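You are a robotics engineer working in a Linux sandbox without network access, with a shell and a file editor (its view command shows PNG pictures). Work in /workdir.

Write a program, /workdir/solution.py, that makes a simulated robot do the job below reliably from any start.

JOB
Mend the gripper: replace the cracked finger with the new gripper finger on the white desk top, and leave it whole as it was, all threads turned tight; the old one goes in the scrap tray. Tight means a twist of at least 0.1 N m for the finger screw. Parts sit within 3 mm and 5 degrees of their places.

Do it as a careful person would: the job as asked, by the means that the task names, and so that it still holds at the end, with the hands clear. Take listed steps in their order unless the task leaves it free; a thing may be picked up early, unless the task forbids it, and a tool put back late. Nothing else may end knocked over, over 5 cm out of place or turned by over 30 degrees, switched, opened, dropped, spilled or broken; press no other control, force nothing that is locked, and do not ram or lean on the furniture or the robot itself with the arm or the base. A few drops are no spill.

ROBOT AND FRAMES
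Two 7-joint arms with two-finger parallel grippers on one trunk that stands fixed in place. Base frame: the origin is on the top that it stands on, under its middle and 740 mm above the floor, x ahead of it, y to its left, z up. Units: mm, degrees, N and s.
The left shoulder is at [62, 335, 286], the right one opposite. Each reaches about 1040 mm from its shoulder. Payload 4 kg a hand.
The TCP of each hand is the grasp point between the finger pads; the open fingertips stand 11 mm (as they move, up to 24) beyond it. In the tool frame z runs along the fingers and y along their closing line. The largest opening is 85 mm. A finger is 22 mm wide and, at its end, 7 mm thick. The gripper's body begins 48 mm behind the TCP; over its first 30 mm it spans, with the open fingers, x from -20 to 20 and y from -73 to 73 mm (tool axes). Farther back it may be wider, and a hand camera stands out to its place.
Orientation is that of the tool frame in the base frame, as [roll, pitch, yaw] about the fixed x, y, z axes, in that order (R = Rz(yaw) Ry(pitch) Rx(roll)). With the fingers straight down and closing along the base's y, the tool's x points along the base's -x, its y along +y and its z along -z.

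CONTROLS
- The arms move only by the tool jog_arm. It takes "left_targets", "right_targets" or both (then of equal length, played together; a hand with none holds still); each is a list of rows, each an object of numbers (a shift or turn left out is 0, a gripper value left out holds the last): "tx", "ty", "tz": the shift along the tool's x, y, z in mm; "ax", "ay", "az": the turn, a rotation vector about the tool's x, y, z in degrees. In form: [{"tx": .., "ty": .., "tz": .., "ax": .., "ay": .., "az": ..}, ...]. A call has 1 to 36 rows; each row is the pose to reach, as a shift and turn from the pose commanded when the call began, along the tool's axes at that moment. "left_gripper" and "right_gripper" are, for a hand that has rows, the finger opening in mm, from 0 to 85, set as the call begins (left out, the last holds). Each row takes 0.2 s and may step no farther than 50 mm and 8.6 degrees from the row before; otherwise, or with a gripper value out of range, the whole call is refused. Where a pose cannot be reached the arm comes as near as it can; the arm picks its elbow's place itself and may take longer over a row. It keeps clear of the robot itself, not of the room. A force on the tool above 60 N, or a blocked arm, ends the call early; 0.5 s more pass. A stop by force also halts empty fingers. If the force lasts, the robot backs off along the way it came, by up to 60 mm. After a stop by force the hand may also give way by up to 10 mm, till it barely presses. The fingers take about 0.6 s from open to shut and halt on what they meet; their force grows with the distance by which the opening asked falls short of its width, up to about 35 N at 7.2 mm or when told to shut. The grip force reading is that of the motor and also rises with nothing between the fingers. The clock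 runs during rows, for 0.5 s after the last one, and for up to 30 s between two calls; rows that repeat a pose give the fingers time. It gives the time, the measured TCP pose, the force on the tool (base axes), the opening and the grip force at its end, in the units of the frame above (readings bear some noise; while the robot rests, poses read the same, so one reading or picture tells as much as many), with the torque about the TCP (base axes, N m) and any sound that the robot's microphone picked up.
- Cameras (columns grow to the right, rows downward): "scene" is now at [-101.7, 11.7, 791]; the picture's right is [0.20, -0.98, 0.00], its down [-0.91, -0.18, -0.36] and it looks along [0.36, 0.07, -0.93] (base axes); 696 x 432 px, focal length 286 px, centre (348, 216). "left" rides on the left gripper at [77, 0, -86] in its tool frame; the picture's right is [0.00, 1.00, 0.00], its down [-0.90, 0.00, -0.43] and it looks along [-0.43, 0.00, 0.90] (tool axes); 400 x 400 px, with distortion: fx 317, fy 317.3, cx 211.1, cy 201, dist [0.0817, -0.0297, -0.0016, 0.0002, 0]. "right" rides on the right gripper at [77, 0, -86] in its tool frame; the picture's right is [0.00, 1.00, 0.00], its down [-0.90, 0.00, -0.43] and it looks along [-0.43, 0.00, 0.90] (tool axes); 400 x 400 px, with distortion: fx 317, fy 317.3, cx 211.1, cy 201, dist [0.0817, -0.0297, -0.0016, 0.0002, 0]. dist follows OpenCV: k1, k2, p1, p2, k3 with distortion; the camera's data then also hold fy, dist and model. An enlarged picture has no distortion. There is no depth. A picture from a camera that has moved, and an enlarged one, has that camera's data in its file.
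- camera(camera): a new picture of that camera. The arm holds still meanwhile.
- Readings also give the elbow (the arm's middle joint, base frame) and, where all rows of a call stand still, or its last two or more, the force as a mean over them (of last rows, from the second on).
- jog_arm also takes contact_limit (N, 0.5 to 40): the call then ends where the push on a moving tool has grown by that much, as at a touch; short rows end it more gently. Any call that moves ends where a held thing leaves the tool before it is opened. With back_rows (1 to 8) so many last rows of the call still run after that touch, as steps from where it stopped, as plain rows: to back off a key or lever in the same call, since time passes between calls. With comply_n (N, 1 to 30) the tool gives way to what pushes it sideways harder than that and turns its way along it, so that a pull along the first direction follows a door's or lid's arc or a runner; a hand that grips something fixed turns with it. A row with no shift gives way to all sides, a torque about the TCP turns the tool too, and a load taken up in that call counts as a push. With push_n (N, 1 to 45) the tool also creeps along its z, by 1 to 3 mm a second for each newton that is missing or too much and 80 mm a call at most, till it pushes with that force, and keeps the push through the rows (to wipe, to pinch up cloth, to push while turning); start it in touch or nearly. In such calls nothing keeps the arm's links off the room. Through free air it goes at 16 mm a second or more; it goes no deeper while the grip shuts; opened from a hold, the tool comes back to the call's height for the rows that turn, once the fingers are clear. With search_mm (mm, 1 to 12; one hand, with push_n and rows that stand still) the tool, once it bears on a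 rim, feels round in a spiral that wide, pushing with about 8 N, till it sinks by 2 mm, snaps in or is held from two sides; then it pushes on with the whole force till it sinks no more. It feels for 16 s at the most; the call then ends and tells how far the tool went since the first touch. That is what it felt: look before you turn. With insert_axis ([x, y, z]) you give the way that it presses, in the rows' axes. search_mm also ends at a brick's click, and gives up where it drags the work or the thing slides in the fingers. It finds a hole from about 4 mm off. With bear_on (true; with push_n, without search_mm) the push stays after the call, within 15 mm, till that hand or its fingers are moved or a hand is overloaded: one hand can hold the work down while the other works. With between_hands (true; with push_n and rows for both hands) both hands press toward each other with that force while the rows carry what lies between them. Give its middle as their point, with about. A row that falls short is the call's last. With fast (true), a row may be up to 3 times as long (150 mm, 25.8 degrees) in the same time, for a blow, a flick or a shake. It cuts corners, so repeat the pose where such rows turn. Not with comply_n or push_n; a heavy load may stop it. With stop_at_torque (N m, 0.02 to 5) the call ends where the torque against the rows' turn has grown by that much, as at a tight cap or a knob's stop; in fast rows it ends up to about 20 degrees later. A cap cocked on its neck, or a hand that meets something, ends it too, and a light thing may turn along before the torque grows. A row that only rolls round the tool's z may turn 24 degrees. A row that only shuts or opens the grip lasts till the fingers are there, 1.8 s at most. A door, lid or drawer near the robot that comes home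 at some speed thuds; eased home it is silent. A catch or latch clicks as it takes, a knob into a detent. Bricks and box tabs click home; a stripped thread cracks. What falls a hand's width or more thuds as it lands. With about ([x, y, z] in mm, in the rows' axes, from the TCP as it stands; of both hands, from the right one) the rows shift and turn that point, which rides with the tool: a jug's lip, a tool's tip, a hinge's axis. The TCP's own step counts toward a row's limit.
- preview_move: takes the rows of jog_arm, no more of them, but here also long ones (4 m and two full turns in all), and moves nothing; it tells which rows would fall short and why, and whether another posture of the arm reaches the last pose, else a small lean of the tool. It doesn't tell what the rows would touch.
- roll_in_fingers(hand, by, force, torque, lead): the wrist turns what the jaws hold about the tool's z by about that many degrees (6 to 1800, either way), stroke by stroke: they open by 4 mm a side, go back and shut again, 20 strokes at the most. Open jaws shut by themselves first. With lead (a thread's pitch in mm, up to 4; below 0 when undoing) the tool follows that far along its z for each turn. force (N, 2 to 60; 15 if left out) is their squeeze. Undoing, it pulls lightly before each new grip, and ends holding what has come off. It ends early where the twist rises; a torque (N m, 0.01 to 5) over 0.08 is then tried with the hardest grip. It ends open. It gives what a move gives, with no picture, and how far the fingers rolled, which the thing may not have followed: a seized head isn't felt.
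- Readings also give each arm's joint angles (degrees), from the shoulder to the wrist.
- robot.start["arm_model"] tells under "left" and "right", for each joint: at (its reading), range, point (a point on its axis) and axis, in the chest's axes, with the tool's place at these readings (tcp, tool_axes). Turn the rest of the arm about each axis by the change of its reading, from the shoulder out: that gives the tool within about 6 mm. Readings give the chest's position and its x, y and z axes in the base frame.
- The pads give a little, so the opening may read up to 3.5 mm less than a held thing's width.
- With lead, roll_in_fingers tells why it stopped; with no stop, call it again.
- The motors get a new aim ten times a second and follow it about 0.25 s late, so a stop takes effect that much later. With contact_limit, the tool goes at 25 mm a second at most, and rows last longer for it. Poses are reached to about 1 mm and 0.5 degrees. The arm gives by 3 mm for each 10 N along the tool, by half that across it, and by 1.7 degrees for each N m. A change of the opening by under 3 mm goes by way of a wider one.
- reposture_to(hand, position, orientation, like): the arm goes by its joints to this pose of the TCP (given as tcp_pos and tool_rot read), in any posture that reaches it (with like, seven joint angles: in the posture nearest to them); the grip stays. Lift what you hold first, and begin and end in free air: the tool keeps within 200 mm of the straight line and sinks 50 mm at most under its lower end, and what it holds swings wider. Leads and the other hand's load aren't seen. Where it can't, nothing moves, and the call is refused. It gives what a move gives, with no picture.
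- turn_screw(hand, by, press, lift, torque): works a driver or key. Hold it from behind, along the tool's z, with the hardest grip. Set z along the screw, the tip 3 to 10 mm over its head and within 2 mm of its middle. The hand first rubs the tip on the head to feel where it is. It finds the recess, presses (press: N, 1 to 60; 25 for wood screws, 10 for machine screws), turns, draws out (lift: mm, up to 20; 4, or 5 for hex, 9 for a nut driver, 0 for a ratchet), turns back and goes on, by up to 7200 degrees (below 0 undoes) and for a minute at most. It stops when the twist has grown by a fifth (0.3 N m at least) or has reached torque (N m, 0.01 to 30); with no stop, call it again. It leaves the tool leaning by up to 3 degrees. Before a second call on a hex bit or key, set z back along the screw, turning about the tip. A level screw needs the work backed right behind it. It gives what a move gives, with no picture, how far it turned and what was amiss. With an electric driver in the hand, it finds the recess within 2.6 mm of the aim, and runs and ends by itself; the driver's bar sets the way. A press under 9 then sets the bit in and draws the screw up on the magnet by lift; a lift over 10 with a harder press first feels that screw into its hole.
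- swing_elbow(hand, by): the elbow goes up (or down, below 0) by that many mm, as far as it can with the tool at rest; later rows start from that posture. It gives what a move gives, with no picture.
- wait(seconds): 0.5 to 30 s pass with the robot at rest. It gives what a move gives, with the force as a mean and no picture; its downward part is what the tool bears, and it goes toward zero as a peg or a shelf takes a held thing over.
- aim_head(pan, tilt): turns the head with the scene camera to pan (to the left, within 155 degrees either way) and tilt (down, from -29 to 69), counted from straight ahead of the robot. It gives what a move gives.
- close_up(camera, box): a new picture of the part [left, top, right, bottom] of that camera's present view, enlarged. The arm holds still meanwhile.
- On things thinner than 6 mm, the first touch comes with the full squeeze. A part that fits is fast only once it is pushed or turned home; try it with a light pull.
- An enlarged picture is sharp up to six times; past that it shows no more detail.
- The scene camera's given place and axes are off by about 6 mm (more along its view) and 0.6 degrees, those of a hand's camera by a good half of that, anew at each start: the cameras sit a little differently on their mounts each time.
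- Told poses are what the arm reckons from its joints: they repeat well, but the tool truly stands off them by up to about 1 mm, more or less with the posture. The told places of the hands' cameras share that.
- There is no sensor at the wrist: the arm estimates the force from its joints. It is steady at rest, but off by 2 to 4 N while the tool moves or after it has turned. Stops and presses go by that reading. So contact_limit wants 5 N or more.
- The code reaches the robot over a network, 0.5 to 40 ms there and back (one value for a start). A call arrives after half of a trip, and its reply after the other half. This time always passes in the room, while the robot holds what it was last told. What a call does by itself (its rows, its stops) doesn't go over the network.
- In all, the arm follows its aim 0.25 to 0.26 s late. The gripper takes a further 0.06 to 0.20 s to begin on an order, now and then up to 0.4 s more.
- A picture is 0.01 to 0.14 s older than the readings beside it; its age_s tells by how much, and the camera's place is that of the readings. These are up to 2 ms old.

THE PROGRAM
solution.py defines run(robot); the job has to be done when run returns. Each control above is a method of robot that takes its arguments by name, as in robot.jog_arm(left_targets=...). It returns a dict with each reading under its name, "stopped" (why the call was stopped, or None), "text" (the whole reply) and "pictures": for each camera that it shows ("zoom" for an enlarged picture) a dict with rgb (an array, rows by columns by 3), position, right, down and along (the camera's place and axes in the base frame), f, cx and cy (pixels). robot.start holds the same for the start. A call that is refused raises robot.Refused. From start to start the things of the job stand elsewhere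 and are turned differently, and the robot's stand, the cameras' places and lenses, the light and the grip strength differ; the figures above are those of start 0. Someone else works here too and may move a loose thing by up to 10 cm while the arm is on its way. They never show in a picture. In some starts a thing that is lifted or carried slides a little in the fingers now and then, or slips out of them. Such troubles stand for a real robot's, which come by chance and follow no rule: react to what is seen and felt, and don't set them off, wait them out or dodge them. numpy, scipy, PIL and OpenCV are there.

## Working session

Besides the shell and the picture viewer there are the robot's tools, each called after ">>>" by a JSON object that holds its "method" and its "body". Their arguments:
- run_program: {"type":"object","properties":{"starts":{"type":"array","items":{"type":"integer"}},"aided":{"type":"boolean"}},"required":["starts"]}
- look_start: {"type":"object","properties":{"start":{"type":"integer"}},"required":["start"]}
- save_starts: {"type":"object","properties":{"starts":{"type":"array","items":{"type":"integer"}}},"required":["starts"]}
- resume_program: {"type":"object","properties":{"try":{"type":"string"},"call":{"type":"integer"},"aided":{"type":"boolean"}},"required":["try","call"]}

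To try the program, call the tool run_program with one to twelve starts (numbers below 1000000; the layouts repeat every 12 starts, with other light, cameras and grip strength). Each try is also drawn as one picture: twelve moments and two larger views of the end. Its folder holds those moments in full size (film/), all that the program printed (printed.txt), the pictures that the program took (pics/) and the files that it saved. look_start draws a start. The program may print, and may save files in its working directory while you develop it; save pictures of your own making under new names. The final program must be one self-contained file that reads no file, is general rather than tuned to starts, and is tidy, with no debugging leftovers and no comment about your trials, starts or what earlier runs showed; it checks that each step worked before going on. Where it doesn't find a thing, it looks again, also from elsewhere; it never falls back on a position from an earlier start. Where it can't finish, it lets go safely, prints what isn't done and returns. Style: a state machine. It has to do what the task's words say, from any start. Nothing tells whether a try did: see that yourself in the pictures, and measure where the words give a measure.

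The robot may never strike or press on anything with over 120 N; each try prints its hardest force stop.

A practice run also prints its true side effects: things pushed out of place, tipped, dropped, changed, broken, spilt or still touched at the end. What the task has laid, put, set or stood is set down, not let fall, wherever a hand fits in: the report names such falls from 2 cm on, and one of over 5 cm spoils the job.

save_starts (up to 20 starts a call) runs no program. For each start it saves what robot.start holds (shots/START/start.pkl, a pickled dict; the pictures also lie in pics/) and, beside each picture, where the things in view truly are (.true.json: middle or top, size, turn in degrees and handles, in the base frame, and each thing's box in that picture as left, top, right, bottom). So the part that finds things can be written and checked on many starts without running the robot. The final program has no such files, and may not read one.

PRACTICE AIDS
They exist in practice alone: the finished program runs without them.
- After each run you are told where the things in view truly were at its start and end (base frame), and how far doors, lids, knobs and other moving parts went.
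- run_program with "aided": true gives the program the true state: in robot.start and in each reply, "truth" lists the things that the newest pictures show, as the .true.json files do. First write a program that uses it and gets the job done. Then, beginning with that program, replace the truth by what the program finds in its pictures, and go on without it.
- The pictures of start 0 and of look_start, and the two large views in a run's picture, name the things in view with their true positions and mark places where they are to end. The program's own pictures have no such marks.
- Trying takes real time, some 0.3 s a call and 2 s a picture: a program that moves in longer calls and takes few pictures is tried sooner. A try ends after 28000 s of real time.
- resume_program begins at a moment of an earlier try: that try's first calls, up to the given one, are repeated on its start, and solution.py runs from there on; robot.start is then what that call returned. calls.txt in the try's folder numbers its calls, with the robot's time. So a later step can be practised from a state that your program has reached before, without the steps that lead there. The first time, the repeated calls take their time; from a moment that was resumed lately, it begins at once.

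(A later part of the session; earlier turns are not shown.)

```bash
cd /workdir && wc -l src/*.py && cat src/a_geometry.py src/b_motion.py
```

```text
   122 src/a_geometry.py
   426 src/b_motion.py
   439 src/c_vision.py
    84 src/d_parts.py
   325 src/e_bench.py
   317 src/f_driver.py
   493 src/g_job.py
  2206 total
import itertools
from collections import Counter, namedtuple

import cv2
import numpy as np
from scipy import ndimage
from scipy.optimize import least_squares, minimize
from scipy.sparse.csgraph import dijkstra
from scipy.spatial.transform import Rotation


class Trouble(Exception):
    """A step did not work; the state machine decides what follows."""


class Refusal(Trouble):
    """The robot refused a call, and nothing moved."""


class Blocked(Trouble):
    """An arm has found no way to its aim and stands in free air."""


class Slip(Trouble):
    """The held thing has left the fingers."""

    def __init__(self, thing, where):
        super().__init__(f"the {thing} has slipped out of the fingers")
        self.thing, self.where = thing, where


class HandNeeded(Exception):
    """The hand that holds the screwdriver is needed for something else."""


# ---------------------------------------------------------------- geometry
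# Poses are 4x4 matrices in the base frame; lengths in mm, angles in degrees.

def frame(position=(0, 0, 0), rotation=None):
    pose = np.eye(4)
    pose[:3, 3] = position
    if rotation is not None:
        pose[:3, :3] = rotation
    return pose


def shift(x=0.0, y=0.0, z=0.0):
    return frame((x, y, z))


def turn(x=0.0, y=0.0, z=0.0):
    return frame(rotation=Rotation.from_rotvec([x, y, z], degrees=True).as_matrix())


def level(position, yaw):
    """An upright frame whose x axis points to the azimuth yaw."""
    return frame(position) @ turn(z=yaw)


def downward(position, azimuth):
    """A tool pose with the fingers straight down and the camera toward azimuth."""
    return level(position, azimuth) @ turn(x=180)


def raised(pose, by):
    return shift(z=by) @ pose


def inverse(pose):
    return np.linalg.inv(pose)


def apply(pose, points):
    return np.asarray(points, float) @ pose[:3, :3].T + pose[:3, 3]


def difference(start, end):
    """Shift and rotation vector from start to end, in the axes of start."""
    step = inverse(start) @ end
    return step[:3, 3], Rotation.from_matrix(step[:3, :3]).as_rotvec(degrees=True)


def between(start, end, share):
    offset, spin = difference(start, end)
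    return start @ frame(offset * share) @ turn(*spin * share)


def norm(vector):
    return np.linalg.norm(vector, axis=-1)


def unit(vector):
    return vector / np.maximum(norm(vector), 1e-9)[..., None]


def heading(vector):
    return float(np.degrees(np.arctan2(vector[1], vector[0])))


def wrap(angle):
    return (angle + 180) % 360 - 180


def distance(first, second):
    """How far two poses stand apart, a degree counting as a millimetre."""
    offset, spin = difference(first, second)
    return norm(offset) + norm(spin)


def balls_along(start, end, count, radius):
    """Rows of (x, y, z, radius) that stand for a rod."""
    return np.c_[np.linspace(start, end, count), np.full(count, radius)]


def moved_balls(pose, balls):
    return np.c_[apply(pose, balls[:, :3]), balls[:, 3]]


def gap_to_boxes(points, boxes):
    """How far each point stands from the nearest of the (pose, half sizes)."""
    return np.min([norm(np.maximum(np.abs(apply(inverse(pose), points)) - half, 0)) for pose, half in boxes], axis=0)


# ---------------------------------------------------------------- the arms and the room

UPPER_ARM, FOREARM, WRIST_TO_TCP = 421.0, 314.4, 310.0
JOINT_SIGNS = {"left": (-1, 1, 1, 1, 1, 1, 1), "right": (1, 1, -1, 1, -1, 1, -1)}
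SWIVELS = np.radians([0, -10, 10, -22, 22, -36, 36, -52, 52])
FINGERTIP = 24.0            # how far the nearly shut fingertips stand beyond the TCP
LOW_ROOM = 275.0            # below this height, unknown things may stand around the work
SHOULDER_ROOM = 405.0       # the robot itself takes up this much to each side
SIDE_ROOM = 620.0           # a work place leaves about this much room to each side of the work
BUSY = 8.0                  # the cost of freeing a hand, in the measure of the postures' costs
NOTHING = np.zeros((0, 4))
CELL = 5.0                  # of the maps of the ground
GROUND = np.stack(np.meshgrid(np.arange(-400, 900, CELL), np.arange(-800, 800, CELL), [0], indexing="ij"), -1)[:, :, 0]
HAND_BALLS = np.vstack([
    balls_along((0, 0, -310), (0, 0, -190), 4, 46), balls_along((0, 0, -160), (0, 0, -100), 3, 41),
    balls_along((56, -24, -142), (56, 24, -142), 2, 28), [[88, 0, -93, 23], [-34, 0, -98, 25]],
    balls_along((0, -18, -60), (0, 18, -60), 2, 22), balls_along((0, -56, -76), (0, 56, -76), 2, 15)])
BODY = 8 + len(HAND_BALLS)  # so many balls stand for an arm and its hand; those of fingers and load follow
MAST_BALLS = balls_along((0, 0, 113), (-150, 0, 790), 24, 22)
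MAST_BOXES = [(level((0, 0, 25), 0), (48, 48, 25)), (level((0, 0, 72), 0), (34, 34, 23)),
              (level((-6, 0, 105), 0), (84, 26, 10))]


def spin_matrices(axis, angles):
    cos, sin = np.cos(angles), np.sin(angles)
    first, second = (0, 1) if axis == 2 else (2, 0)
    matrices = np.zeros(angles.shape + (3, 3))
    matrices[..., axis, axis] = 1
    matrices[..., first, first] = matrices[..., second, second] = cos
    matrices[..., second, first], matrices[..., first, second] = sin, -sin
    return matrices


def zyz_branches(matrices):
    """Both sets of z-y-z angles of each rotation, stacked on the last axis but one."""
    middle = np.arccos(np.clip(matrices[..., 2, 2], -1, 1))
    first = np.arctan2(matrices[..., 1, 2], matrices[..., 0, 2])
    last = np.arctan2(matrices[..., 2, 1], -matrices[..., 2, 0])
    return np.stack([np.stack([first, middle, last], -1),
                     np.stack([first + np.pi, -middle, last + np.pi], -1)], -2)


class Arm:
    """Shoulder-elbow-wrist model of an arm, close enough to choose postures and paths."""

    def __init__(self, name, start):
        model = start["arm_model"][name]
        self.shoulder = np.array(start["chest position"]) + (*model["point"][0][:2], 0)
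        self.limits = np.array(model["range"], float)
        self.signs = np.array(JOINT_SIGNS[name])
        self.column = balls_along((*self.shoulder[:2], 20), self.shoulder, 8, 52)
        self.upright = balls_along(self.shoulder, self.shoulder + (0, 0, UPPER_ARM), 10, 52)    # when parked

    def postures(self, poses):
        """Joint angles [pose, option, 7] for each elbow place and branch of the shoulder; NaN out of reach."""
        rotations = poses[:, None, :3, :3]
        line = poses[:, None, :3, 3] - WRIST_TO_TCP * rotations[..., 2] - self.shoulder
        length, along = norm(line)[..., None], unit(line)
        ahead = (UPPER_ARM ** 2 - FOREARM ** 2 + length ** 2) / (2 * length)
        radius = np.sqrt(np.maximum(UPPER_ARM ** 2 - ahead ** 2, 1.0))
        up = unit((0, 0, 1) - along * along[..., 2:])
        aside = np.cos(SWIVELS)[:, None] * up + np.sin(SWIVELS)[:, None] * np.cross(along, up)
        elbow = ahead * along + radius * aside
        upper, fore = unit(elbow), unit(line - elbow)
        hinge = unit(np.cross(upper, fore))
        at_elbow = np.stack([np.cross(hinge, upper), hinge, upper], -1)
        bend = np.arccos(np.clip((upper * fore).sum(-1), -1, 1))
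        at_wrist = at_elbow @ spin_matrices(1, bend)
        joints = np.empty(bend.shape + (2, 7))
        joints[..., :3] = zyz_branches(at_elbow)
        joints[..., 3] = bend[..., None]
        joints[..., 4:] = zyz_branches(at_wrist.swapaxes(-1, -2) @ (rotations * (-1, -1, 1)))[..., :1, :]
        joints = wrap(np.degrees(joints) * self.signs).reshape(len(poses), -1, 7)
        joints[np.abs(ahead[:, 0, 0]) >= UPPER_ARM] = np.nan
        return joints

    def skeleton(self, joints):
        """Elbow, wrist, TCP and tool axes at these joint angles."""
        angles = np.radians(joints * self.signs)
        chain = list(itertools.accumulate(
            (spin_matrices(2 - i % 2, angles[..., i]) for i in range(7)), np.matmul))
        elbow = self.shoulder + UPPER_ARM * chain[2][..., 2]
        wrist = elbow + FOREARM * chain[4][..., 2]
        return elbow, wrist, wrist + WRIST_TO_TCP * chain[6][..., 2], chain[6] * (-1, -1, 1)

    def balls(self, joints, tool_balls):
        """Centres [..., n, 3] and radii of the balls that stand for the moving arm and its tool."""
        elbow, wrist, tcp, axes = self.skeleton(joints)
        links = [self.shoulder + (elbow - self.shoulder) * s for s in (0.45, 0.65, 0.85, 1)]
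        links += [elbow + (wrist - elbow) * s for s in (0.2, 0.4, 0.6, 0.8)]
        tool = tcp[..., None, :] + tool_balls[:, :3] @ axes.swapaxes(-1, -2)
        return np.concatenate([np.stack(links, -2), tool], -2), np.r_[[50] * 8, tool_balls[:, 3]]

    def strain(self, joints):
        """A cost that grows toward the ends of the joints' ranges and toward a straight elbow or wrist."""
        share = (joints - self.limits.mean(1)) / (np.diff(self.limits)[:, 0] / 2)
        within = ((joints > self.limits[:, 0] + 4) & (joints < self.limits[:, 1] - 4)).all(-1)
        straight = (np.maximum(35 - joints[..., [3, 5]], 0) / 12) ** 2
        return np.where(within, 3 * (share ** 10).sum(-1) + (0.5 * share[..., [2, 4]] ** 2 + straight).sum(-1), np.inf)


def look_up(ground_map, points):
    """The values of a map of the ground under these points."""
    cells = (np.asarray(points)[..., None, :2] - GROUND[0, 0, :2]) / CELL
    return ndimage.map_coordinates(ground_map, np.moveaxis(cells, -1, 0), order=1, mode="nearest")[..., 0]


class Room:
    """What the arms must keep off: the desk, the mast, the known things and all unknown ground."""

    def __init__(self):
        self.things = {}                                # name -> list of (pose, half sizes)
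        self.middle = None                              # of the work
        self.remote = np.full(GROUND.shape[:2], 1e4)    # map of how far it is to the ground that the work takes up
        self.bare = np.zeros(GROUND.shape[:2])          # map of how far around the desk has been seen bare

    @property
    def sides(self):
        """Beyond these, a wall may stand."""
        right, left = (0, 0) if self.middle is None else (self.middle[1] - SIDE_ROOM, self.middle[1] + SIDE_ROOM)
        return min(right, -SHOULDER_ROOM), max(left, SHOULDER_ROOM)

    def claim(self, things, margin=0.0):
        """Counts the ground within the outline of these things, less a margin, as taken up by the work."""
        corners = np.vstack([apply(pose, np.array(list(itertools.product((-1, 1), repeat=3))) * half)
                             for thing in things for pose, half in self.things[thing]])
        normals = np.array([turn(z=angle)[:3, 0] for angle in range(0, 360, 15)]).T
        self.remote = np.minimum(self.remote, (GROUND @ normals - (corners @ normals).max(0)).max(-1) + margin)

    def knows(self, point):
        """Whether the point lies among the work or on bare desk, and so not on some other thing."""
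        around = point + np.array([turn(z=angle)[:3, 0] * reach for angle in range(0, 360, 30) for reach in (20, 40, 60)])
        return look_up(self.remote, point) < 40 or look_up(self.bare, around).max() > 45

    def boxes(self, but=()):
        return MAST_BOXES + [box for name, boxes in self.things.items() if name not in but for box in boxes]

    def clearance(self, centres, radii, balls, near=()):
        """The least gap between each set of balls and the room; fingers and load may touch the near things."""
        height = centres[..., 2]
        gap = np.max([height - LOW_ROOM, 0.9 * (95 + 0.45 * height - look_up(self.remote, centres)),
                      look_up(self.bare, centres) - 8], axis=0)
        gap[..., :BODY] = np.minimum(gap, height)[..., :BODY]
        gap = np.minimum(gap, np.minimum(centres[..., 1] - self.sides[0], self.sides[1] - centres[..., 1]))
        gap = np.minimum(gap, gap_to_boxes(centres, self.boxes(but=near)))
        if near:
            gap[..., :BODY] = np.minimum(gap[..., :BODY], gap_to_boxes(centres[..., :BODY, :], self.boxes()))
        squares = (centres ** 2).sum(-1)[..., None] - 2 * centres @ balls[:, :3].T + (balls[:, :3] ** 2).sum(-1)
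        gap = np.minimum(gap, (np.sqrt(np.maximum(squares, 0)) - balls[:, 3]).min(-1))
        return (gap - radii).min(-1)


class Link:
    """The robot's controls, with the newest readings."""

    def __init__(self, robot):
        self.robot = robot
        self.readings = dict(robot.start)

    def call(self, control, **arguments):
        try:
            reply = getattr(self.robot, control)(**arguments)
        except self.robot.Refused as refusal:
            raise Refusal(f"{control} was refused: {refusal}") from None
        self.readings.update(reply)
        return reply


class Hand:
    """One arm with its gripper: straight moves, touches and checked travel."""

    def __init__(self, name, link, room):
        self.name, self.link, self.room = name, link, room
        self.arm = Arm(name, link.robot.start)
        side = np.sign(self.arm.shoulder[1])
        self.parkings = [level((*self.arm.shoulder[:2], 430), side * outward) @ downward((reach, 0, 0), 0)
                         for outward, reach in ((-7, 320), (0, 240), (30, 260), (30, 190), (60, 250), (60, 190), (90, 240))]
        self.home = self.parkings[0]
        self.other = None
        self.held, self.grasp = None, None          # the held part's name, and how it is held
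        self.stopover = None                        # where it is to be put down on its way, if anywhere
        self.aim = self.pose                        # the pose last commanded
        self.shunned = []                           # poses that could not be reached, or showed nothing

    def reading(self, what):
        return np.array(self.link.readings[f"{self.name}_{what}"], float)

    @property
    def pose(self):
        axes = Rotation.from_euler("xyz", self.reading("tool_rot"), degrees=True).as_matrix()
        return frame(self.reading("tcp_pos"), axes)

    @property
    def opening(self):
        return float(self.reading("opening"))

    @property
    def joints(self):
        return self.reading("joint angles")

    @property
    def load(self):
        return load_of(self.held, self.grasp) if self.held else NOTHING

    @property
    def busy(self):
        """What it costs to free this hand for other work."""
        return BUSY if self.held else 0.0

    # planning

    def tool_balls(self, opening=None, load=None):
        half = (self.opening if opening is None else opening) / 2
        finger = [(x, half + 3, z, 5.5) for x in (-6, 6) for z in (16, 0)]
        finger += [(0, half + 18, -26, 14), (0, half / 2 + 37, -52, 14)]
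        fingers = [(x, side * y, z, radius) for side in (-1, 1) for x, y, z, radius in finger]
        return np.vstack([HAND_BALLS, fingers, self.load if load is None else load])

    def body(self, joints=None, opening=None, load=None):
        """The balls of the arm and its tool in one or more postures."""
        centres, radii = self.arm.balls(self.joints if joints is None else joints, self.tool_balls(opening, load))
        return np.c_[centres.reshape(-1, 3), np.resize(radii, centres.size // 3)]

    def clearance(self, joints, tool_balls, others, near=()):
        """Gap to the room and to the other arm's balls; to the own column for all but the upper arm."""
        centres, radii = self.arm.balls(joints, tool_balls)
        balls = np.vstack([MAST_BALLS, self.other.arm.column, others])
        own = norm(centres[..., 8:, None, :] - self.arm.column[:, :3]) - self.arm.column[:, 3]
        return np.minimum(self.room.clearance(centres, radii, balls, near), (own.min(-1) - radii[8:]).min(-1))

    def elbow_room(self, joints):
        """The gap between the arm's two long links and all else."""
        centres, radii = self.arm.balls(joints, HAND_BALLS)
        return self.room.clearance(centres[:8], radii[:8], np.vstack([MAST_BALLS, self.other.arm.column, self.other.body()]))

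    def plan(self, poses, opening=None, load=None, near=(), others=None):
        """Cost and joint angles of the best posture for all these poses, with the other arm parked."""
        joints = self.arm.postures(np.array(poses))
        cost = self.arm.strain(joints).max(0) + np.repeat(SWIVELS ** 2 * 2, 2)
        cost[(np.abs(np.diff(joints, axis=0)) > 150).any((0, 2))] = np.inf
        usable = np.isfinite(cost)
        if usable.any():
            others = self.other.arm.upright if others is None else others
            gap = self.clearance(joints[:, usable], self.tool_balls(opening, load), others, near).min(0)
            cost[usable] += np.where(gap > 2, (np.maximum(30 - gap, 0) / 14) ** 2, np.inf)
        best = int(np.argmin(cost))
        return cost[best] + 4 * sum(distance(poses[0], pose) < 35 for pose in self.shunned), joints[:, best]

    # straight moves

    def check(self, stopped):
        if self.held and (self.opening < 3 or "left the tool" in (stopped or "")):
            thing, self.held = self.held, None
            raise Slip(thing, self.pose[:3, 3])

    def play(self, poses, grip=None, **options):
        """Passes through the poses, a row each; returns why it stopped, or None."""
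        for first in range(0, len(poses), 36):
            part = poses[first:first + 36]
            rows = [dict(zip(("tx", "ty", "tz", "ax", "ay", "az"), map(float, np.r_[difference(self.aim, pose)])))
                    for pose in part]
            if grip is not None:
                options[f"{self.name}_gripper"] = float(grip)
            reply = self.link.call("jog_arm", **{f"{self.name}_targets": rows}, **options)
            short = "out of reach" in reply["text"]
            self.aim = self.pose if reply["stopped"] or short else part[-1]
            self.check(reply["stopped"])
            if short:
                raise Trouble(f"the {self.name} hand fell short of its aim")
            if reply["stopped"]:
                return reply["stopped"]
        return None

    def line(self, target, step=45.0):
        offset, spin = difference(self.aim, target)
        count = max(1, int(np.ceil(max(norm(offset) / step, norm(spin) / 8.3))))
        return [between(self.aim, target, (i + 1) / count) for i in range(count)]

    def move(self, target, grip=None, step=45.0, **options):
        """A straight move through free air."""
        stopped = self.play(self.line(target, step), grip, **options)
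        if stopped:
            raise Trouble(f"the {self.name} hand was stopped: {stopped}")

    def touch(self, target, force, step=3.0):
        """Moves slowly toward the target; tells whether something was met on the way."""
        return self.play(self.line(target, step), contact_limit=force) is not None

    def press(self, target, limit=14.0):
        """Leans toward a target just inside a surface; returns by how much the hand stays short of it."""
        way = unit(target[:3, 3] - self.aim[:3, 3])
        self.touch(target, limit)
        return float((target[:3, 3] - self.pose[:3, 3]) @ way)

    def feel(self, target, step=2.0):
        """Moves slowly toward the target until the hand bears on something; tells whether it does."""
        ahead = frame(2.5 * unit(target[:3, 3] - self.aim[:3, 3]))
        while self.touch(target, 3 * step, step):
            if self.press(ahead @ self.pose) > 1.4:
                return True
            if (target[:3, 3] - self.aim[:3, 3]) @ ahead[:3, 3] <= 0:
                break
        return False

    def take(self, thing, grasp, stopover=None):
        """Shuts the fingers on a part, and checks its width."""
        self.play([self.aim], 0)
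        found = self.opening
        if abs(found - grasp.width) > 2 + 0.17 * grasp.width:
            self.release(max(grasp.opening, min(found + 10, 85)))
            raise Trouble(f"the {self.name} hand shut to {found:.0f} mm and has not got the {thing}")
        self.held, self.grasp, self.stopover = thing, grasp, stopover

    def release(self, opening=None):
        self.held = None
        self.play([self.aim], opening or self.grasp.opening)

    def set_down(self, at):
        """Lowers the held part to about this pose of the tool until it bears, and lets it go."""
        self.move(raised(at, 15), step=25)
        self.feel(raised(at, -8))
        self.move(raised(self.pose, -0.5))
        self.release()

    def back_off(self):
        """Gets clear of whatever the hand has been working at."""
        self.aim = self.pose
        if not self.held and self.opening < 3:
            self.release(20)
        target = raised(self.aim, 50) if self.held else self.aim @ shift(z=-80)
        hemmed_in = self.clearance(self.joints, self.tool_balls(), self.other.body()) < 15
        if hemmed_in and np.nanmin(self.arm.strain(self.arm.postures(target[None]))) < 10:
            self.move(target, step=20)

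    # travel by the joints

    def reposture(self, target, joints):
        """One leg by the joints; tells whether the robot agreed to it."""
        angles = Rotation.from_matrix(target[:3, :3]).as_euler("xyz", degrees=True)
        try:
            reply = self.link.call("reposture_to", hand=self.name, position=target[:3, 3].tolist(),
                                   orientation=angles.tolist(), like=joints.tolist())
        except Refusal:
            return False
        self.aim = self.pose if reply["stopped"] else target
        self.check(reply["stopped"])
        if reply["stopped"]:
            raise Trouble(f"the {self.name} hand was stopped: {reply['stopped']}")
        return True

    def leg_cost(self, start, end, others):
        """The cost of going straight by the joints between two postures; infinite if unsafe."""
        path = np.linspace(start, end, 21)
        tcp = self.arm.skeleton(path)[2]
        if norm(tcp - np.linspace(tcp[0], tcp[-1], 21)).max() > 170 or tcp[:, 2].min() < tcp[[0, -1], 2].min() - 35:
            return np.inf
        gaps = self.clearance(path, self.tool_balls(), others)
        wanted = np.minimum(np.minimum(gaps[0] - 3 + 0.15 * norm(tcp - tcp[0]),
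                                       gaps[-1] - 3 + 0.15 * norm(tcp - tcp[-1])), 35)
        lack = np.maximum(wanted - gaps, 0).max()
        return np.inf if lack > 20 else 25 + np.abs(end - start).max() + lack ** 2

    def waypoints(self, start, goal, others):
        """Clear poses above the way between two postures, each with a posture to match."""
        wishes = [(self.home, start), (self.home, goal)]
        for share in (0, 0.5, 1):
            like = start + share * (goal - start)
            pose = frame(*self.arm.skeleton(like)[2:])
            inward = (*unit(self.home[:2, 3] - pose[:2, 3]), 0)
            wishes += [(frame(np.multiply(inward, across) + (0, 0, up)) @ pose, like)
                       for across, up in ((0, 80), (0, 170), (90, 120), (150, 260))]
        for pose, like in wishes:
            options = self.arm.postures(pose[None])[0]
            cost = self.arm.strain(options) + np.nan_to_num(norm(options - like)) / 30
            best = options[np.argmin(cost)]
            if np.isfinite(cost.min()) and self.clearance(best, self.tool_balls(), others) > 25:
                yield pose, best

    def travel(self, target, joints):
        """Goes by the joints to a pose in free air, by way of higher poses where need be."""
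        others = self.other.body()
        stops = [(self.pose, self.joints), (target, joints)] + list(self.waypoints(self.joints, joints, others))
        costs = np.zeros((len(stops), len(stops)))
        for i, k in itertools.combinations(range(len(stops)), 2):
            costs[i, k] = costs[k, i] = self.leg_cost(stops[i][1], stops[k][1], others)
        here = refusals = 0
        while here != 1:
            following = dijkstra(costs, indices=1, return_predecessors=True)[1][here]
            if following < 0 or refusals > 3:
                self.shunned.append(target)
                raise Blocked(f"no clear way for the {self.name} arm")
            if self.reposture(*stops[following]):
                here = following
            else:
                costs[here, following] = costs[following, here] = np.inf
                refusals += following == 1

    def gap_to(self, balls, joints=None):
        own = self.body(joints)
        return (norm(own[:, None, :3] - balls[:, :3]) - own[:, None, 3] - balls[:, 3]).min()

    def park(self, away_from):
        """Goes to the parking place that keeps best out of the way of these balls.

        A hand that holds something stays over the desk, abreast of the work, and moves no more than it must."""
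        def cost(option):
            pose, (effort, (joints,)) = option
            if not np.isfinite(effort):
                return np.inf
            if self.held:
                effort += ((pose[0, 3] - self.room.middle[0]) / 90) ** 2 + 5 * (distance(self.pose, pose) > 10)
            return effort + (max(150 - self.gap_to(away_from, joints), 0) / 35) ** 2 + norm(joints - self.joints) / 200

        poses = [raised(pose, 40 if self.held else 0) for pose in self.parkings]
        best = min(((pose, self.plan([pose], others=NOTHING)) for pose in poses), key=cost)
        if not np.isfinite(cost(best)):
            raise Blocked(f"no place to park the {self.name} arm")
        pose, (_, (joints,)) = best
        if distance(self.pose, pose) > 10:
            self.travel(pose, joints)

    def go(self, target, postures):
        """Travels to the first of the planned postures, once the other arm is out of the way of them all."""
        self.other.park(self.body(np.vstack([postures, np.linspace(self.joints, postures[0], 4)[1:]])))
        self.travel(target, postures[0])
```

```bash
cd /workdir && cat src/d_parts.py src/e_bench.py
```

```text
# ---------------------------------------------------------------- the loose parts and how they are held

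class Grasp(namedtuple("Grasp", "pose width penalty")):
    """The tool's pose in a part's frame, the part's width between the pads, and a cost."""

    @property
    def opening(self):
        return 7 + 1.45 * self.width

    def fits(self, place):
        """Whether it comes from above and keeps the fingertips off the ground."""
        at = place @ self.pose
        return at[2, 2] < -0.45 and apply(at, [(-11, 0, FINGERTIP), (11, 0, FINGERTIP)])[:, 2].min() > 0.5


def either_way(at, back, width, penalty=0.0):
    """Two grasps that come down the z axis of a frame, with the camera on one side and on the other."""
    return [Grasp(at @ downward((0, 0, back), azimuth), width, penalty + azimuth / 300) for azimuth in (0, 180)]


def joined(lists):
    return list(itertools.chain.from_iterable(lists))


def handle_grasps(along, width):
    """Across the screwdriver, so far from its rear end."""
    return joined(either_way(shift(x=along) @ turn(x=roll) @ turn(y=pitch - DRIVER_DIP), 15 + abs(roll) / 7 + abs(pitch) / 14,
                             width, (pitch / 20) ** 2 + (roll / 12) ** 2)
                  for pitch in (0, -12, 12, -24, 24, -34, 34) for roll in (0, -14, 14, -28, 28))


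def head_pinches(lean):
    """By the head of a lying screw, the hand leaning toward the head, with the lower corner of the fingertips."""
    inward = 11.0 if abs(lean) < 25 else 3.4
    depth = (4.7 - inward * np.sin(np.radians(abs(lean)))) / np.cos(np.radians(lean))
    at = shift(z=2) @ turn(y=SCREW_TILT - lean) @ shift(x=np.sign(lean) * (11 - inward))
    return either_way(at, FINGERTIP - depth, HEAD_WIDTH, abs(lean) / 30)


# A finger: by the sides of its upright; a fallen one also by its corner, by its foot or by the faces of its upright.
UPRIGHT_GRASPS = joined(either_way(shift(-25, 0, 60) @ turn(y=lean), 15, 22.5, (lean / 28) ** 2)
                        for lean in (0, 15, -15, 30, -30, 45, 60))
FALLEN_GRASPS = joined(
    [either_way(shift(-19, 0, 11) @ turn(y=45), FINGERTIP, 24, 1), either_way(shift(18, 0, 4) @ turn(y=90), 14, 24, 2)]
    + [either_way(shift(-24, 0, 8) @ turn(y=lean), 14, 24, 1) for lean in (-160, -132, -104)]
    + [either_way(shift(-24.5, 0, 44) @ turn(z=90) @ turn(y=lean), FINGERTIP - 2, 12, 2) for lean in (-90, -55, -35, 35, 55, 90)])

# A screw: standing in a finger, clear of the upright; lying, so that its shank sticks out; and in any way at all.
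STANDING_PINCHES = (either_way(shift(3, 0, -3), FINGERTIP, HEAD_WIDTH)
                    + either_way(shift(1, 0, -0.9) @ turn(y=12), FINGERTIP, HEAD_WIDTH, 2.4))
CORNER_PINCHES = head_pinches(55)
LOOSE_PINCHES = joined([head_pinches(lean) for lean in (0, -35, 35, 55)] + [
    either_way(shift(z=2) @ turn(y=180), FINGERTIP - 1.3, HEAD_WIDTH)] + [
    either_way(shift(0, aside, -4.5) @ turn(y=SCREW_TILT) @ turn(z=90), FINGERTIP - 3, 17, 4) for aside in (0, -7, 7)])

# The screwdriver: by its neck, so that the other hand can take it; from behind, to work it; and in any way at all.
NECK_GRASPS = handle_grasps(NECK, 27)
REAR_GRASPS = joined(either_way(shift(x=42) @ turn(y=-90) @ turn(z=roll), 0, 33.5, 3) for roll in (0, 45, 90, 135))
DRIVER_GRASPS = NECK_GRASPS + [grasp for along in (30, 55) for grasp in handle_grasps(along, 32) if grasp.penalty < 3]

# The first of a part's rests is how it is wanted; from tipped it sinks into a rest from which it can be righted.
Part = namedtuple("Part", "rests tipped grasps balls")
FINGER_PART = Part(FINGER_RESTS, resting(FINGER, turn(x=42) @ FINGER_RESTS[-1]), UPRIGHT_GRASPS + FALLEN_GRASPS,
                   np.vstack([balls_along((-22, 0, 4), (22, 0, 4), 3, 14), balls_along((-22, 0, 28), (-25, 0, 58), 2, 15)]))
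PARTS = {"new finger": FINGER_PART, "old finger": FINGER_PART,
         "screw": Part(SCREW_RESTS, shift(z=12) @ turn(y=130), LOOSE_PINCHES, balls_along((0, 0, 0), (0, 0, -8), 2, 6)),
         "screwdriver": Part([shift(z=13) @ turn(y=DRIVER_DIP) @ shift(x=-NECK)], None, DRIVER_GRASPS,
                             np.vstack([balls_along((14, 0, 0), (96, 0, 0), 5, 17), balls_along((120, 0, 0), (200, 0, 0), 5, 5)]))}
FINGER_BOXES = [((0, 0, 4), (32, 12, 4)), ((-23, 0, 39), (9, 12, 31))]
BOXES = {"seat": [((-49, 0, -69), (98, 60, 5)), ((-49, 0, -41), (88, 27, 30)), ((-49, 0, -2), (86, 17, 10)),
                  ((-24, 0, 36), (9, 13, 34)), ((-74, 0, 36), (9, 13, 34))],
         "tray": [((68, 0, 14), (2, 55, 14)), ((-68, 0, 14), (2, 55, 14)), ((0, 53, 14), (70, 2, 14)), ((0, -53, 14), (70, 2, 14))],
         "screwdriver": [((109, 0, 0), (95, 16, 16))], "screw": [((0, 0, -4), (5, 5, 9))],
         "new finger": FINGER_BOXES, "old finger": FINGER_BOXES}


def load_of(thing, grasp):
    """The balls of a held part, in the tool frame."""
    return moved_balls(inverse(grasp.pose), PARTS[thing].balls)


def middle_of(thing, pose):
    return apply(pose, PARTS[thing].balls[:, :3].mean(0)) if thing in PARTS else pose[:3, 3]

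# ---------------------------------------------------------------- the bench: finding, fetching and putting things

SURE = 0.85                 # the least score at which a thing counts as found
LOOK_BACK = 130.0           # a hand looks at a part from so far before its grasp
DESK_CORNERS = [(x, y, 0) for x in (-90, 700) for y in (-520, 520)]
Option = namedtuple("Option", "cost hand poses joints detail stopover", defaults=[None])


def option(hand, poses, penalty=0.0, detail=None, **circumstances):
    cost, joints = hand.plan(poses, **circumstances)
    return Option(cost + penalty, hand, poses, joints, detail)


def dearer(way, by):
    return way._replace(cost=way.cost + by)


def least(options):
    return min((each.cost for each in options), default=np.inf)


def cheapest(options, purpose):
    best = min(options, key=lambda each: each.cost, default=None)
    if best is None or not np.isfinite(best.cost):
        raise Blocked(f"no arm can reach {purpose}")
    return best


def way_down(hand, place, grasp, near):
    """How a hand puts a part in a place: down from above, then back along its fingers."""
    at = place @ grasp.pose
    return option(hand, [raised(at, 80), at, at @ shift(z=-LOOK_BACK)], 0.0, grasp, opening=grasp.opening, load=NOTHING, near=near)


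def ground_under(finger):
    """The height of what a finger with this pose rests on."""
    return round(apply(finger, np.vstack(FINGER))[:, 2].min())


class Bench:
    """The two hands, the cameras and what is known of the things on the desk."""

    def __init__(self, robot):
        self.link, self.room = Link(robot), Room()
        self.hands = left, right = [Hand(name, self.link, self.room) for name in ("left", "right")]
        left.other, right.other = right, left
        self.head = Eye("scene", self.link)
        self.eyes = {hand: Eye(hand.name, self.link, hand.pose) for hand in self.hands}
        self.places = {}            # thing -> its pose when last seen
        self.lost = set()           # things that are there no more
        self.propped = False        # whether the screwdriver leans on something
        self.misses = []            # points where a closer look did not bear out what was seen
        self.bare = self.room.bare  # the newest map of the bare desk
        self.seats = {}             # calibrated hand -> the cracked finger's seat as that hand reckons it

    def note(self, thing, pose):
        self.places[thing] = pose
        self.lost.discard(thing)
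        if "finger" not in thing or self.support(thing) != "seat":
            self.room.things[thing] = [(pose @ frame(middle), half) for middle, half in BOXES[thing]]
            self.room.claim([thing], 15)
        if thing == "seat":
            self.room.middle = apply(pose, BOXES["seat"][0][0])

    def mislay(self, thing, where=None):
        self.lost.add(thing)
        self.room.things.pop(thing, None)
        if where is not None:
            self.places[thing] = frame(where)

    def holder(self, thing):
        return next((hand for hand in self.hands if hand.held == thing), None)

    def support(self, finger):
        """What a finger rests on, as far as is known."""
        if finger not in self.places or finger in self.lost or self.holder(finger):
            return None
        return {TRAY_FLOOR: "tray", POCKET_FLOOR: "seat"}.get(ground_under(self.places[finger]), "desk")

    # looking

    def view(self, hand, point, half):
        return self.eyes[hand].close(hand.pose, point, half)

    def panorama(self):
        view = self.head.panorama(DESK_CORNERS)
        self.bare = find_bare(view)
        self.room.bare = np.maximum(self.room.bare, self.bare)
        return view

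    def overlook(self, point, earlier=()):
        """Brings a hand's camera high over the point, well away from those of earlier views; returns the hand."""
        def sameness(hand, pose):
            camera = apply(pose, self.eyes[hand].mount[:3, 3])
            return sum(max(0.0, 6 - norm(camera - view.pose[:3, 3]) / 25) for view in earlier)

        options = [option(hand, [pose], hand.busy + distance(hand.pose, pose) / 300 + norm(aside) / 150 + sameness(hand, pose))
                   for hand in self.hands for azimuth in range(0, 360, 45)
                   for aside in ((0, 0, 0), (0, -100, 0), (0, 100, 0), (120, 0, 0), (240, 0, 0))
                   for pose in [level((*point[:2], 480 if hand.held else 360), azimuth) @ downward(aside, 0)]]
        best = cheapest(options, "a place to look from")
        best.hand.go(best.poses[0], best.joints)
        return best.hand

    def candidates(self, thing, view):
        """(score, pose) of what looks like the thing, best first."""
        room = self.room
        if "finger" in thing:
            found = find_loose_fingers(view, "tan" if thing == "old finger" else "orange", self.places["seat"])
        elif thing == "screw":
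            found = [(score + 0.04 * (look_up(room.bare, pose[:3, 3]) > 12), pose) for score, pose in find_screws(view)
                     if gap_to_boxes(pose[:3, 3], room.boxes(but=["screw", "tray"])) > 7]
        else:
            found = {"seat": find_mounts, "tray": find_trays, "screwdriver": find_drivers}[thing](view)
        found = [(score - 0.07 * any(norm(pose[:3, 3] - miss) < 30 for miss in self.misses), pose) for score, pose in found
                 if not self.seats or thing == "screwdriver" or room.knows(pose[:3, 3])]
        last = self.places[thing][:3, 3] if thing in self.places else np.full(3, 1e4)
        return sorted(found, key=lambda each: -each[0] - 0.03 * (norm(each[1][:3, 3] - last) < 30))

    def spot(self, thing, view, hand=None):
        """Notes the thing's pose if the view shows it clearly; given the hand that sees it, enlarges what is doubtful."""
        found = self.candidates(thing, view)
        if thing == "screwdriver" and thing in self.lost:
            return bool(found) and self.size_up(apply(found[0][1], (NECK, 0, 0)))
        if found and found[0][0] > SURE:
            self.note(thing, found[0][1])
            return True
        return hand is not None and thing in PARTS and any(
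            self.spot(thing, self.close_view(hand, thing, pose)) for score, pose in found[:4] if score > 0.5)

    def close_view(self, hand, thing, pose):
        return self.view(hand, middle_of(thing, pose), 14 + np.ptp(PARTS[thing].balls[:, :3], axis=0).max())

    def look(self, hand, thing):
        return self.spot(thing, self.eyes[hand].wide(), hand)

    def size_up(self, point):
        """Looks at a fallen screwdriver from three sides, since it may lean on something."""
        views = []
        for _ in range(3):
            views.append(self.eyes[self.overlook(point, views)].wide())
            greens = [middle for _, middle in views[-1].blobs(views[-1].mask("green"), 60, 60, 4000, whole=False)]
            point = np.mean(greens, axis=0) if greens else point
        score, pose = fit_driver(views)
        if score < 0.7:
            return False
        neck = apply(pose, (NECK, 0, 0))
        self.propped = max(neck[2], apply(pose, (CAP, 0, 0))[2] - 3) > 20
        self.note("screwdriver", pose if self.propped else level((*neck[:2], 0), heading(pose[:3, 0])) @ PARTS["screwdriver"].rests[0])
        return True

    def search(self, thing, panorama=None):
        """Looks for the thing with the head's camera, then with the hands' from ever farther afield."""
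        if panorama is None:
            for hand in self.hands:
                hand.park(hand.other.body())
            panorama = self.panorama()
        if self.spot(thing, panorama) or any(self.look(hand, thing) for hand in self.hands):
            return
        middle = self.places.get(thing, self.places.get("seat", shift(250)))[:2, 3]
        grid = sorted(itertools.product((100, 320, 540), (-440, -220, 0, 220, 440)), key=lambda at: norm(at - middle))
        doubtful = [pose[:2, 3] for score, pose in self.candidates(thing, panorama)[:2] if score > 0.5]
        for point in doubtful[:1] + [middle] + doubtful[1:] + grid:
            try:
                hand = self.overlook(point)
            except Blocked:
                continue
            view = self.eyes[hand].wide()
            self.room.bare = np.maximum(self.room.bare, find_bare(view))
            if self.spot(thing, view, hand):
                return
        raise Trouble(f"the {thing} is nowhere to be seen")

    def calibrate(self, hand):
        """Finds the errors of the hand's camera by looking at the cracked finger's screws from all round."""
        seat = self.places["seat"]
        heads = HOLES + (0, 0, HEAD_RIM)
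        stops = []
        for azimuth, heights in ((-100, (100, 130)), (-50, (176, 140)), (0, (100, 130)), (50, (176, 140)), (100, (100, 130))):
            options = [option(hand, [seat @ downward((9, 0, height), azimuth + aside)], rank + abs(aside) / 15, opening=85)
                       for rank, height in enumerate(heights) for aside in (0, -15, 15)]
            best = min(options, key=lambda each: each.cost)
            if best.cost < 5:
                stops.append(best)
        if len(stops) < 4:
            return
        if norm(stops[0].joints - hand.joints) > norm(stops[-1].joints - hand.joints):
            stops.reverse()
        hand.go(raised(stops[0].poses[0], 40), np.vstack([hand.plan([raised(stops[0].poses[0], 40)] + stops[0].poses)[1]]
                                                         + [stop.joints for stop in stops]))
        found = find_fingers(self.view(hand, apply(seat, (0, 0, 20)), 75), "tan", POCKET_FLOOR, FINGER_RESTS[:1])
        score, seen = max(found, key=lambda each: each[0], default=(0, None))
        if score < 0.8 or distance(seen, seat) > 40:
            self.search("seat")
            raise Trouble("the cracked finger is not where it seemed to be")
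        over = seen @ inverse(seat)
        sightings = []
        for stop in stops:
            try:
                hand.travel(over @ stop.poses[0], stop.joints[0])
            except Blocked:
                continue
            view = self.view(hand, apply(seen, heads.mean(0)), 30)
            places, clearness = find_circles(view, seen, heads, HEAD_WIDTH, 14)
            if clearness.min() > 0.3:
                sightings.append((view, view.pixels(places)))
        if len(sightings) < 3:
            raise Trouble("the cracked finger's screws cannot be made out")
        seen = adjust(sightings, seen)[1]
        sightings = [(view, view.pixels(find_circles(view, seen, heads, HEAD_WIDTH, 2)[0])) for view, _ in sightings]
        correction, seen, misfit = adjust(sightings, seen)
        if misfit > 0.7:
            raise Trouble(f"the views of the {hand.name} camera do not agree")
        self.eyes[hand].correction, self.seats[hand] = correction, seen
        for thing in ("seat", "old finger"):
            self.note(thing, seen)

    # fetching and putting

    def picks(self, thing, pose, grasps, near=None):
        """The ways to take up a part that has this pose; each begins with a pose to look from."""
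        for hand, grasp in itertools.product(self.hands, grasps):
            if grasp.fits(pose):
                way = way_down(hand, pose, grasp, near or [thing])
                if np.isfinite(way.cost):
                    yield Option(way.cost + grasp.penalty + hand.busy, hand, way.poses[::-1], way.joints[::-1], grasp)

    def free_spots(self, point):
        """Some free points of the desk, near the work and near this point."""
        bare = GROUND[::4, ::4][self.bare[::4, ::4] > 45]
        spots = []
        for spot in bare[np.argsort(norm(bare - point) + 2 * np.maximum(look_up(self.room.remote, bare), 0))]:
            if len(spots) < 12 and all(norm(spot - other) > 65 for other in spots) and gap_to_boxes(spot, self.room.boxes()) > 42:
                spots.append(spot)
        return spots

    def has_room(self, thing, place):
        balls = moved_balls(place, PARTS[thing].balls)
        gaps = np.minimum(look_up(self.bare, balls), gap_to_boxes(balls[:, :3], self.room.boxes(but=[thing])) - 10)
        return (gaps - balls[:, 3]).min() > 5

    def stopovers(self, thing, pose, onward):
        """The ways to put a part elsewhere on the desk, so that onward has a way from there, or soon will."""
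        part = PARTS[thing]
        picks = sorted(self.picks(thing, pose, part.grasps), key=lambda pick: pick.cost)[:50]
        wanted, lying = part.rests[0], max(part.rests, key=lambda rest: rest[2, :3] @ pose[2, :3])
        righting = [grasp for grasp in part.grasps if grasp.fits(wanted)]
        prospects = [(wanted, lambda place: least(onward(place)))]
        if lying is not wanted:
            prospects += [(part.tipped, lambda place: 40), (lying, lambda place: 20 + least(self.picks(thing, place, righting)))]
        for spot, yaw, (rest, prospect) in itertools.product(self.free_spots(middle_of(thing, pose)), range(0, 360, 45), prospects):
            place = level(spot, yaw) @ rest
            ways = [dearer(pick, way_down(pick.hand, place, pick.detail, [thing]).cost)
                    for pick in picks if pick.detail.fits(place)] if self.has_room(thing, place) else []
            if np.isfinite(least(ways)):
                yield dearer(cheapest(ways, "the desk"), prospect(place) + distance(pose, place) / 150)._replace(stopover=place)

    def approach(self, thing, options_for):
        """Brings a hand over the thing, looking again until it lies where the plan has it.

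        options_for gives the ways to deal with the thing at a pose; each begins with a pose to look from."""
        for _ in range(6):
            planned = self.places[thing]
            best = cheapest(options_for(planned), f"the {thing}")
            if best.hand.held and thing != "tray":
                raise HandNeeded
            best.hand.go(best.poses[0], best.joints)
            if not best.hand.held:
                best.hand.release(best.detail.opening)
            if thing == "screwdriver" and self.propped:
                return best
            if not self.look(best.hand, thing):
                best.hand.shunned.append(best.poses[0])
                self.misses.append(planned[:3, 3])
                self.search(thing)
            elif distance(planned, self.places[thing]) < 30 or thing == "tray" and norm((planned - self.places[thing])[:3, 3]) < 25:
                return best
        raise Trouble(f"the {thing} does not stay where it was seen")

    def fetch(self, thing, onward):
        """Grips a part: for its goal if onward has a way there, else for a stopover. Returns the hand."""
        def options(pose):
            direct = list(onward(pose))
            return direct if np.isfinite(least(direct)) else self.stopovers(thing, pose, onward)

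        best = self.approach(thing, options)
        hand, grasp, seen = best.hand, best.detail, self.places[thing]
        hand.move(seen @ grasp.pose @ shift(z=-70))
        if thing == "screwdriver" and self.propped:
            self.mislay(thing)
        elif self.spot(thing, self.close_view(hand, thing, seen)) and distance(seen, self.places[thing]) > 15:
            raise Trouble(f"the {thing} is not quite where it seemed to be")
        at = self.places[thing] @ grasp.pose
        hand.move(at @ shift(z=-32))
        if hand.feel(at, 4.0) and distance(hand.pose, at) > 8:
            hand.shunned.append(best.poses[0])
            raise Trouble(f"something is in the way of the {thing}")
        hand.take(thing, grasp, best.stopover)
        self.lost.discard(thing)
        self.room.things.pop(thing, None)
        return hand

    def put(self, hand, place, near):
        """Sets the held part down in a place, and draws the hand back to look from."""
        thing, best = hand.held, cheapest([way_down(hand, place, hand.grasp, near)], f"a place for the {hand.held}")
        if distance(hand.aim, best.poses[0]) > 5:
            hand.go(best.poses[0], best.joints)
        hand.set_down(best.poses[1])
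        self.note(thing, place)
        hand.move(best.poses[2])

    def put_aside(self, hand):
        """Lowers whatever the hand holds onto a free spot, as flat as it can, and lets it go."""
        options = []
        for spot, azimuth, lean in itertools.product(self.free_spots(hand.pose[:3, 3]), range(0, 360, 60), (0, 30, 60)):
            pose = turn(z=azimuth) @ turn(y=lean) @ turn(x=180)
            load = moved_balls(pose, hand.load)
            at = frame(spot - (*load[:, :2].mean(0), (load[:, 2] - load[:, 3]).min())) @ pose
            options.append(option(hand, [raised(at, 80), at], moved_balls(at, hand.load)[:, 2].mean() / 10))
        thing, best = hand.held, cheapest(options, "a free spot")
        hand.go(best.poses[0], best.joints)
        hand.set_down(raised(best.poses[1], -5))
        self.mislay(thing, hand.pose[:3, 3])
        hand.back_off()
```

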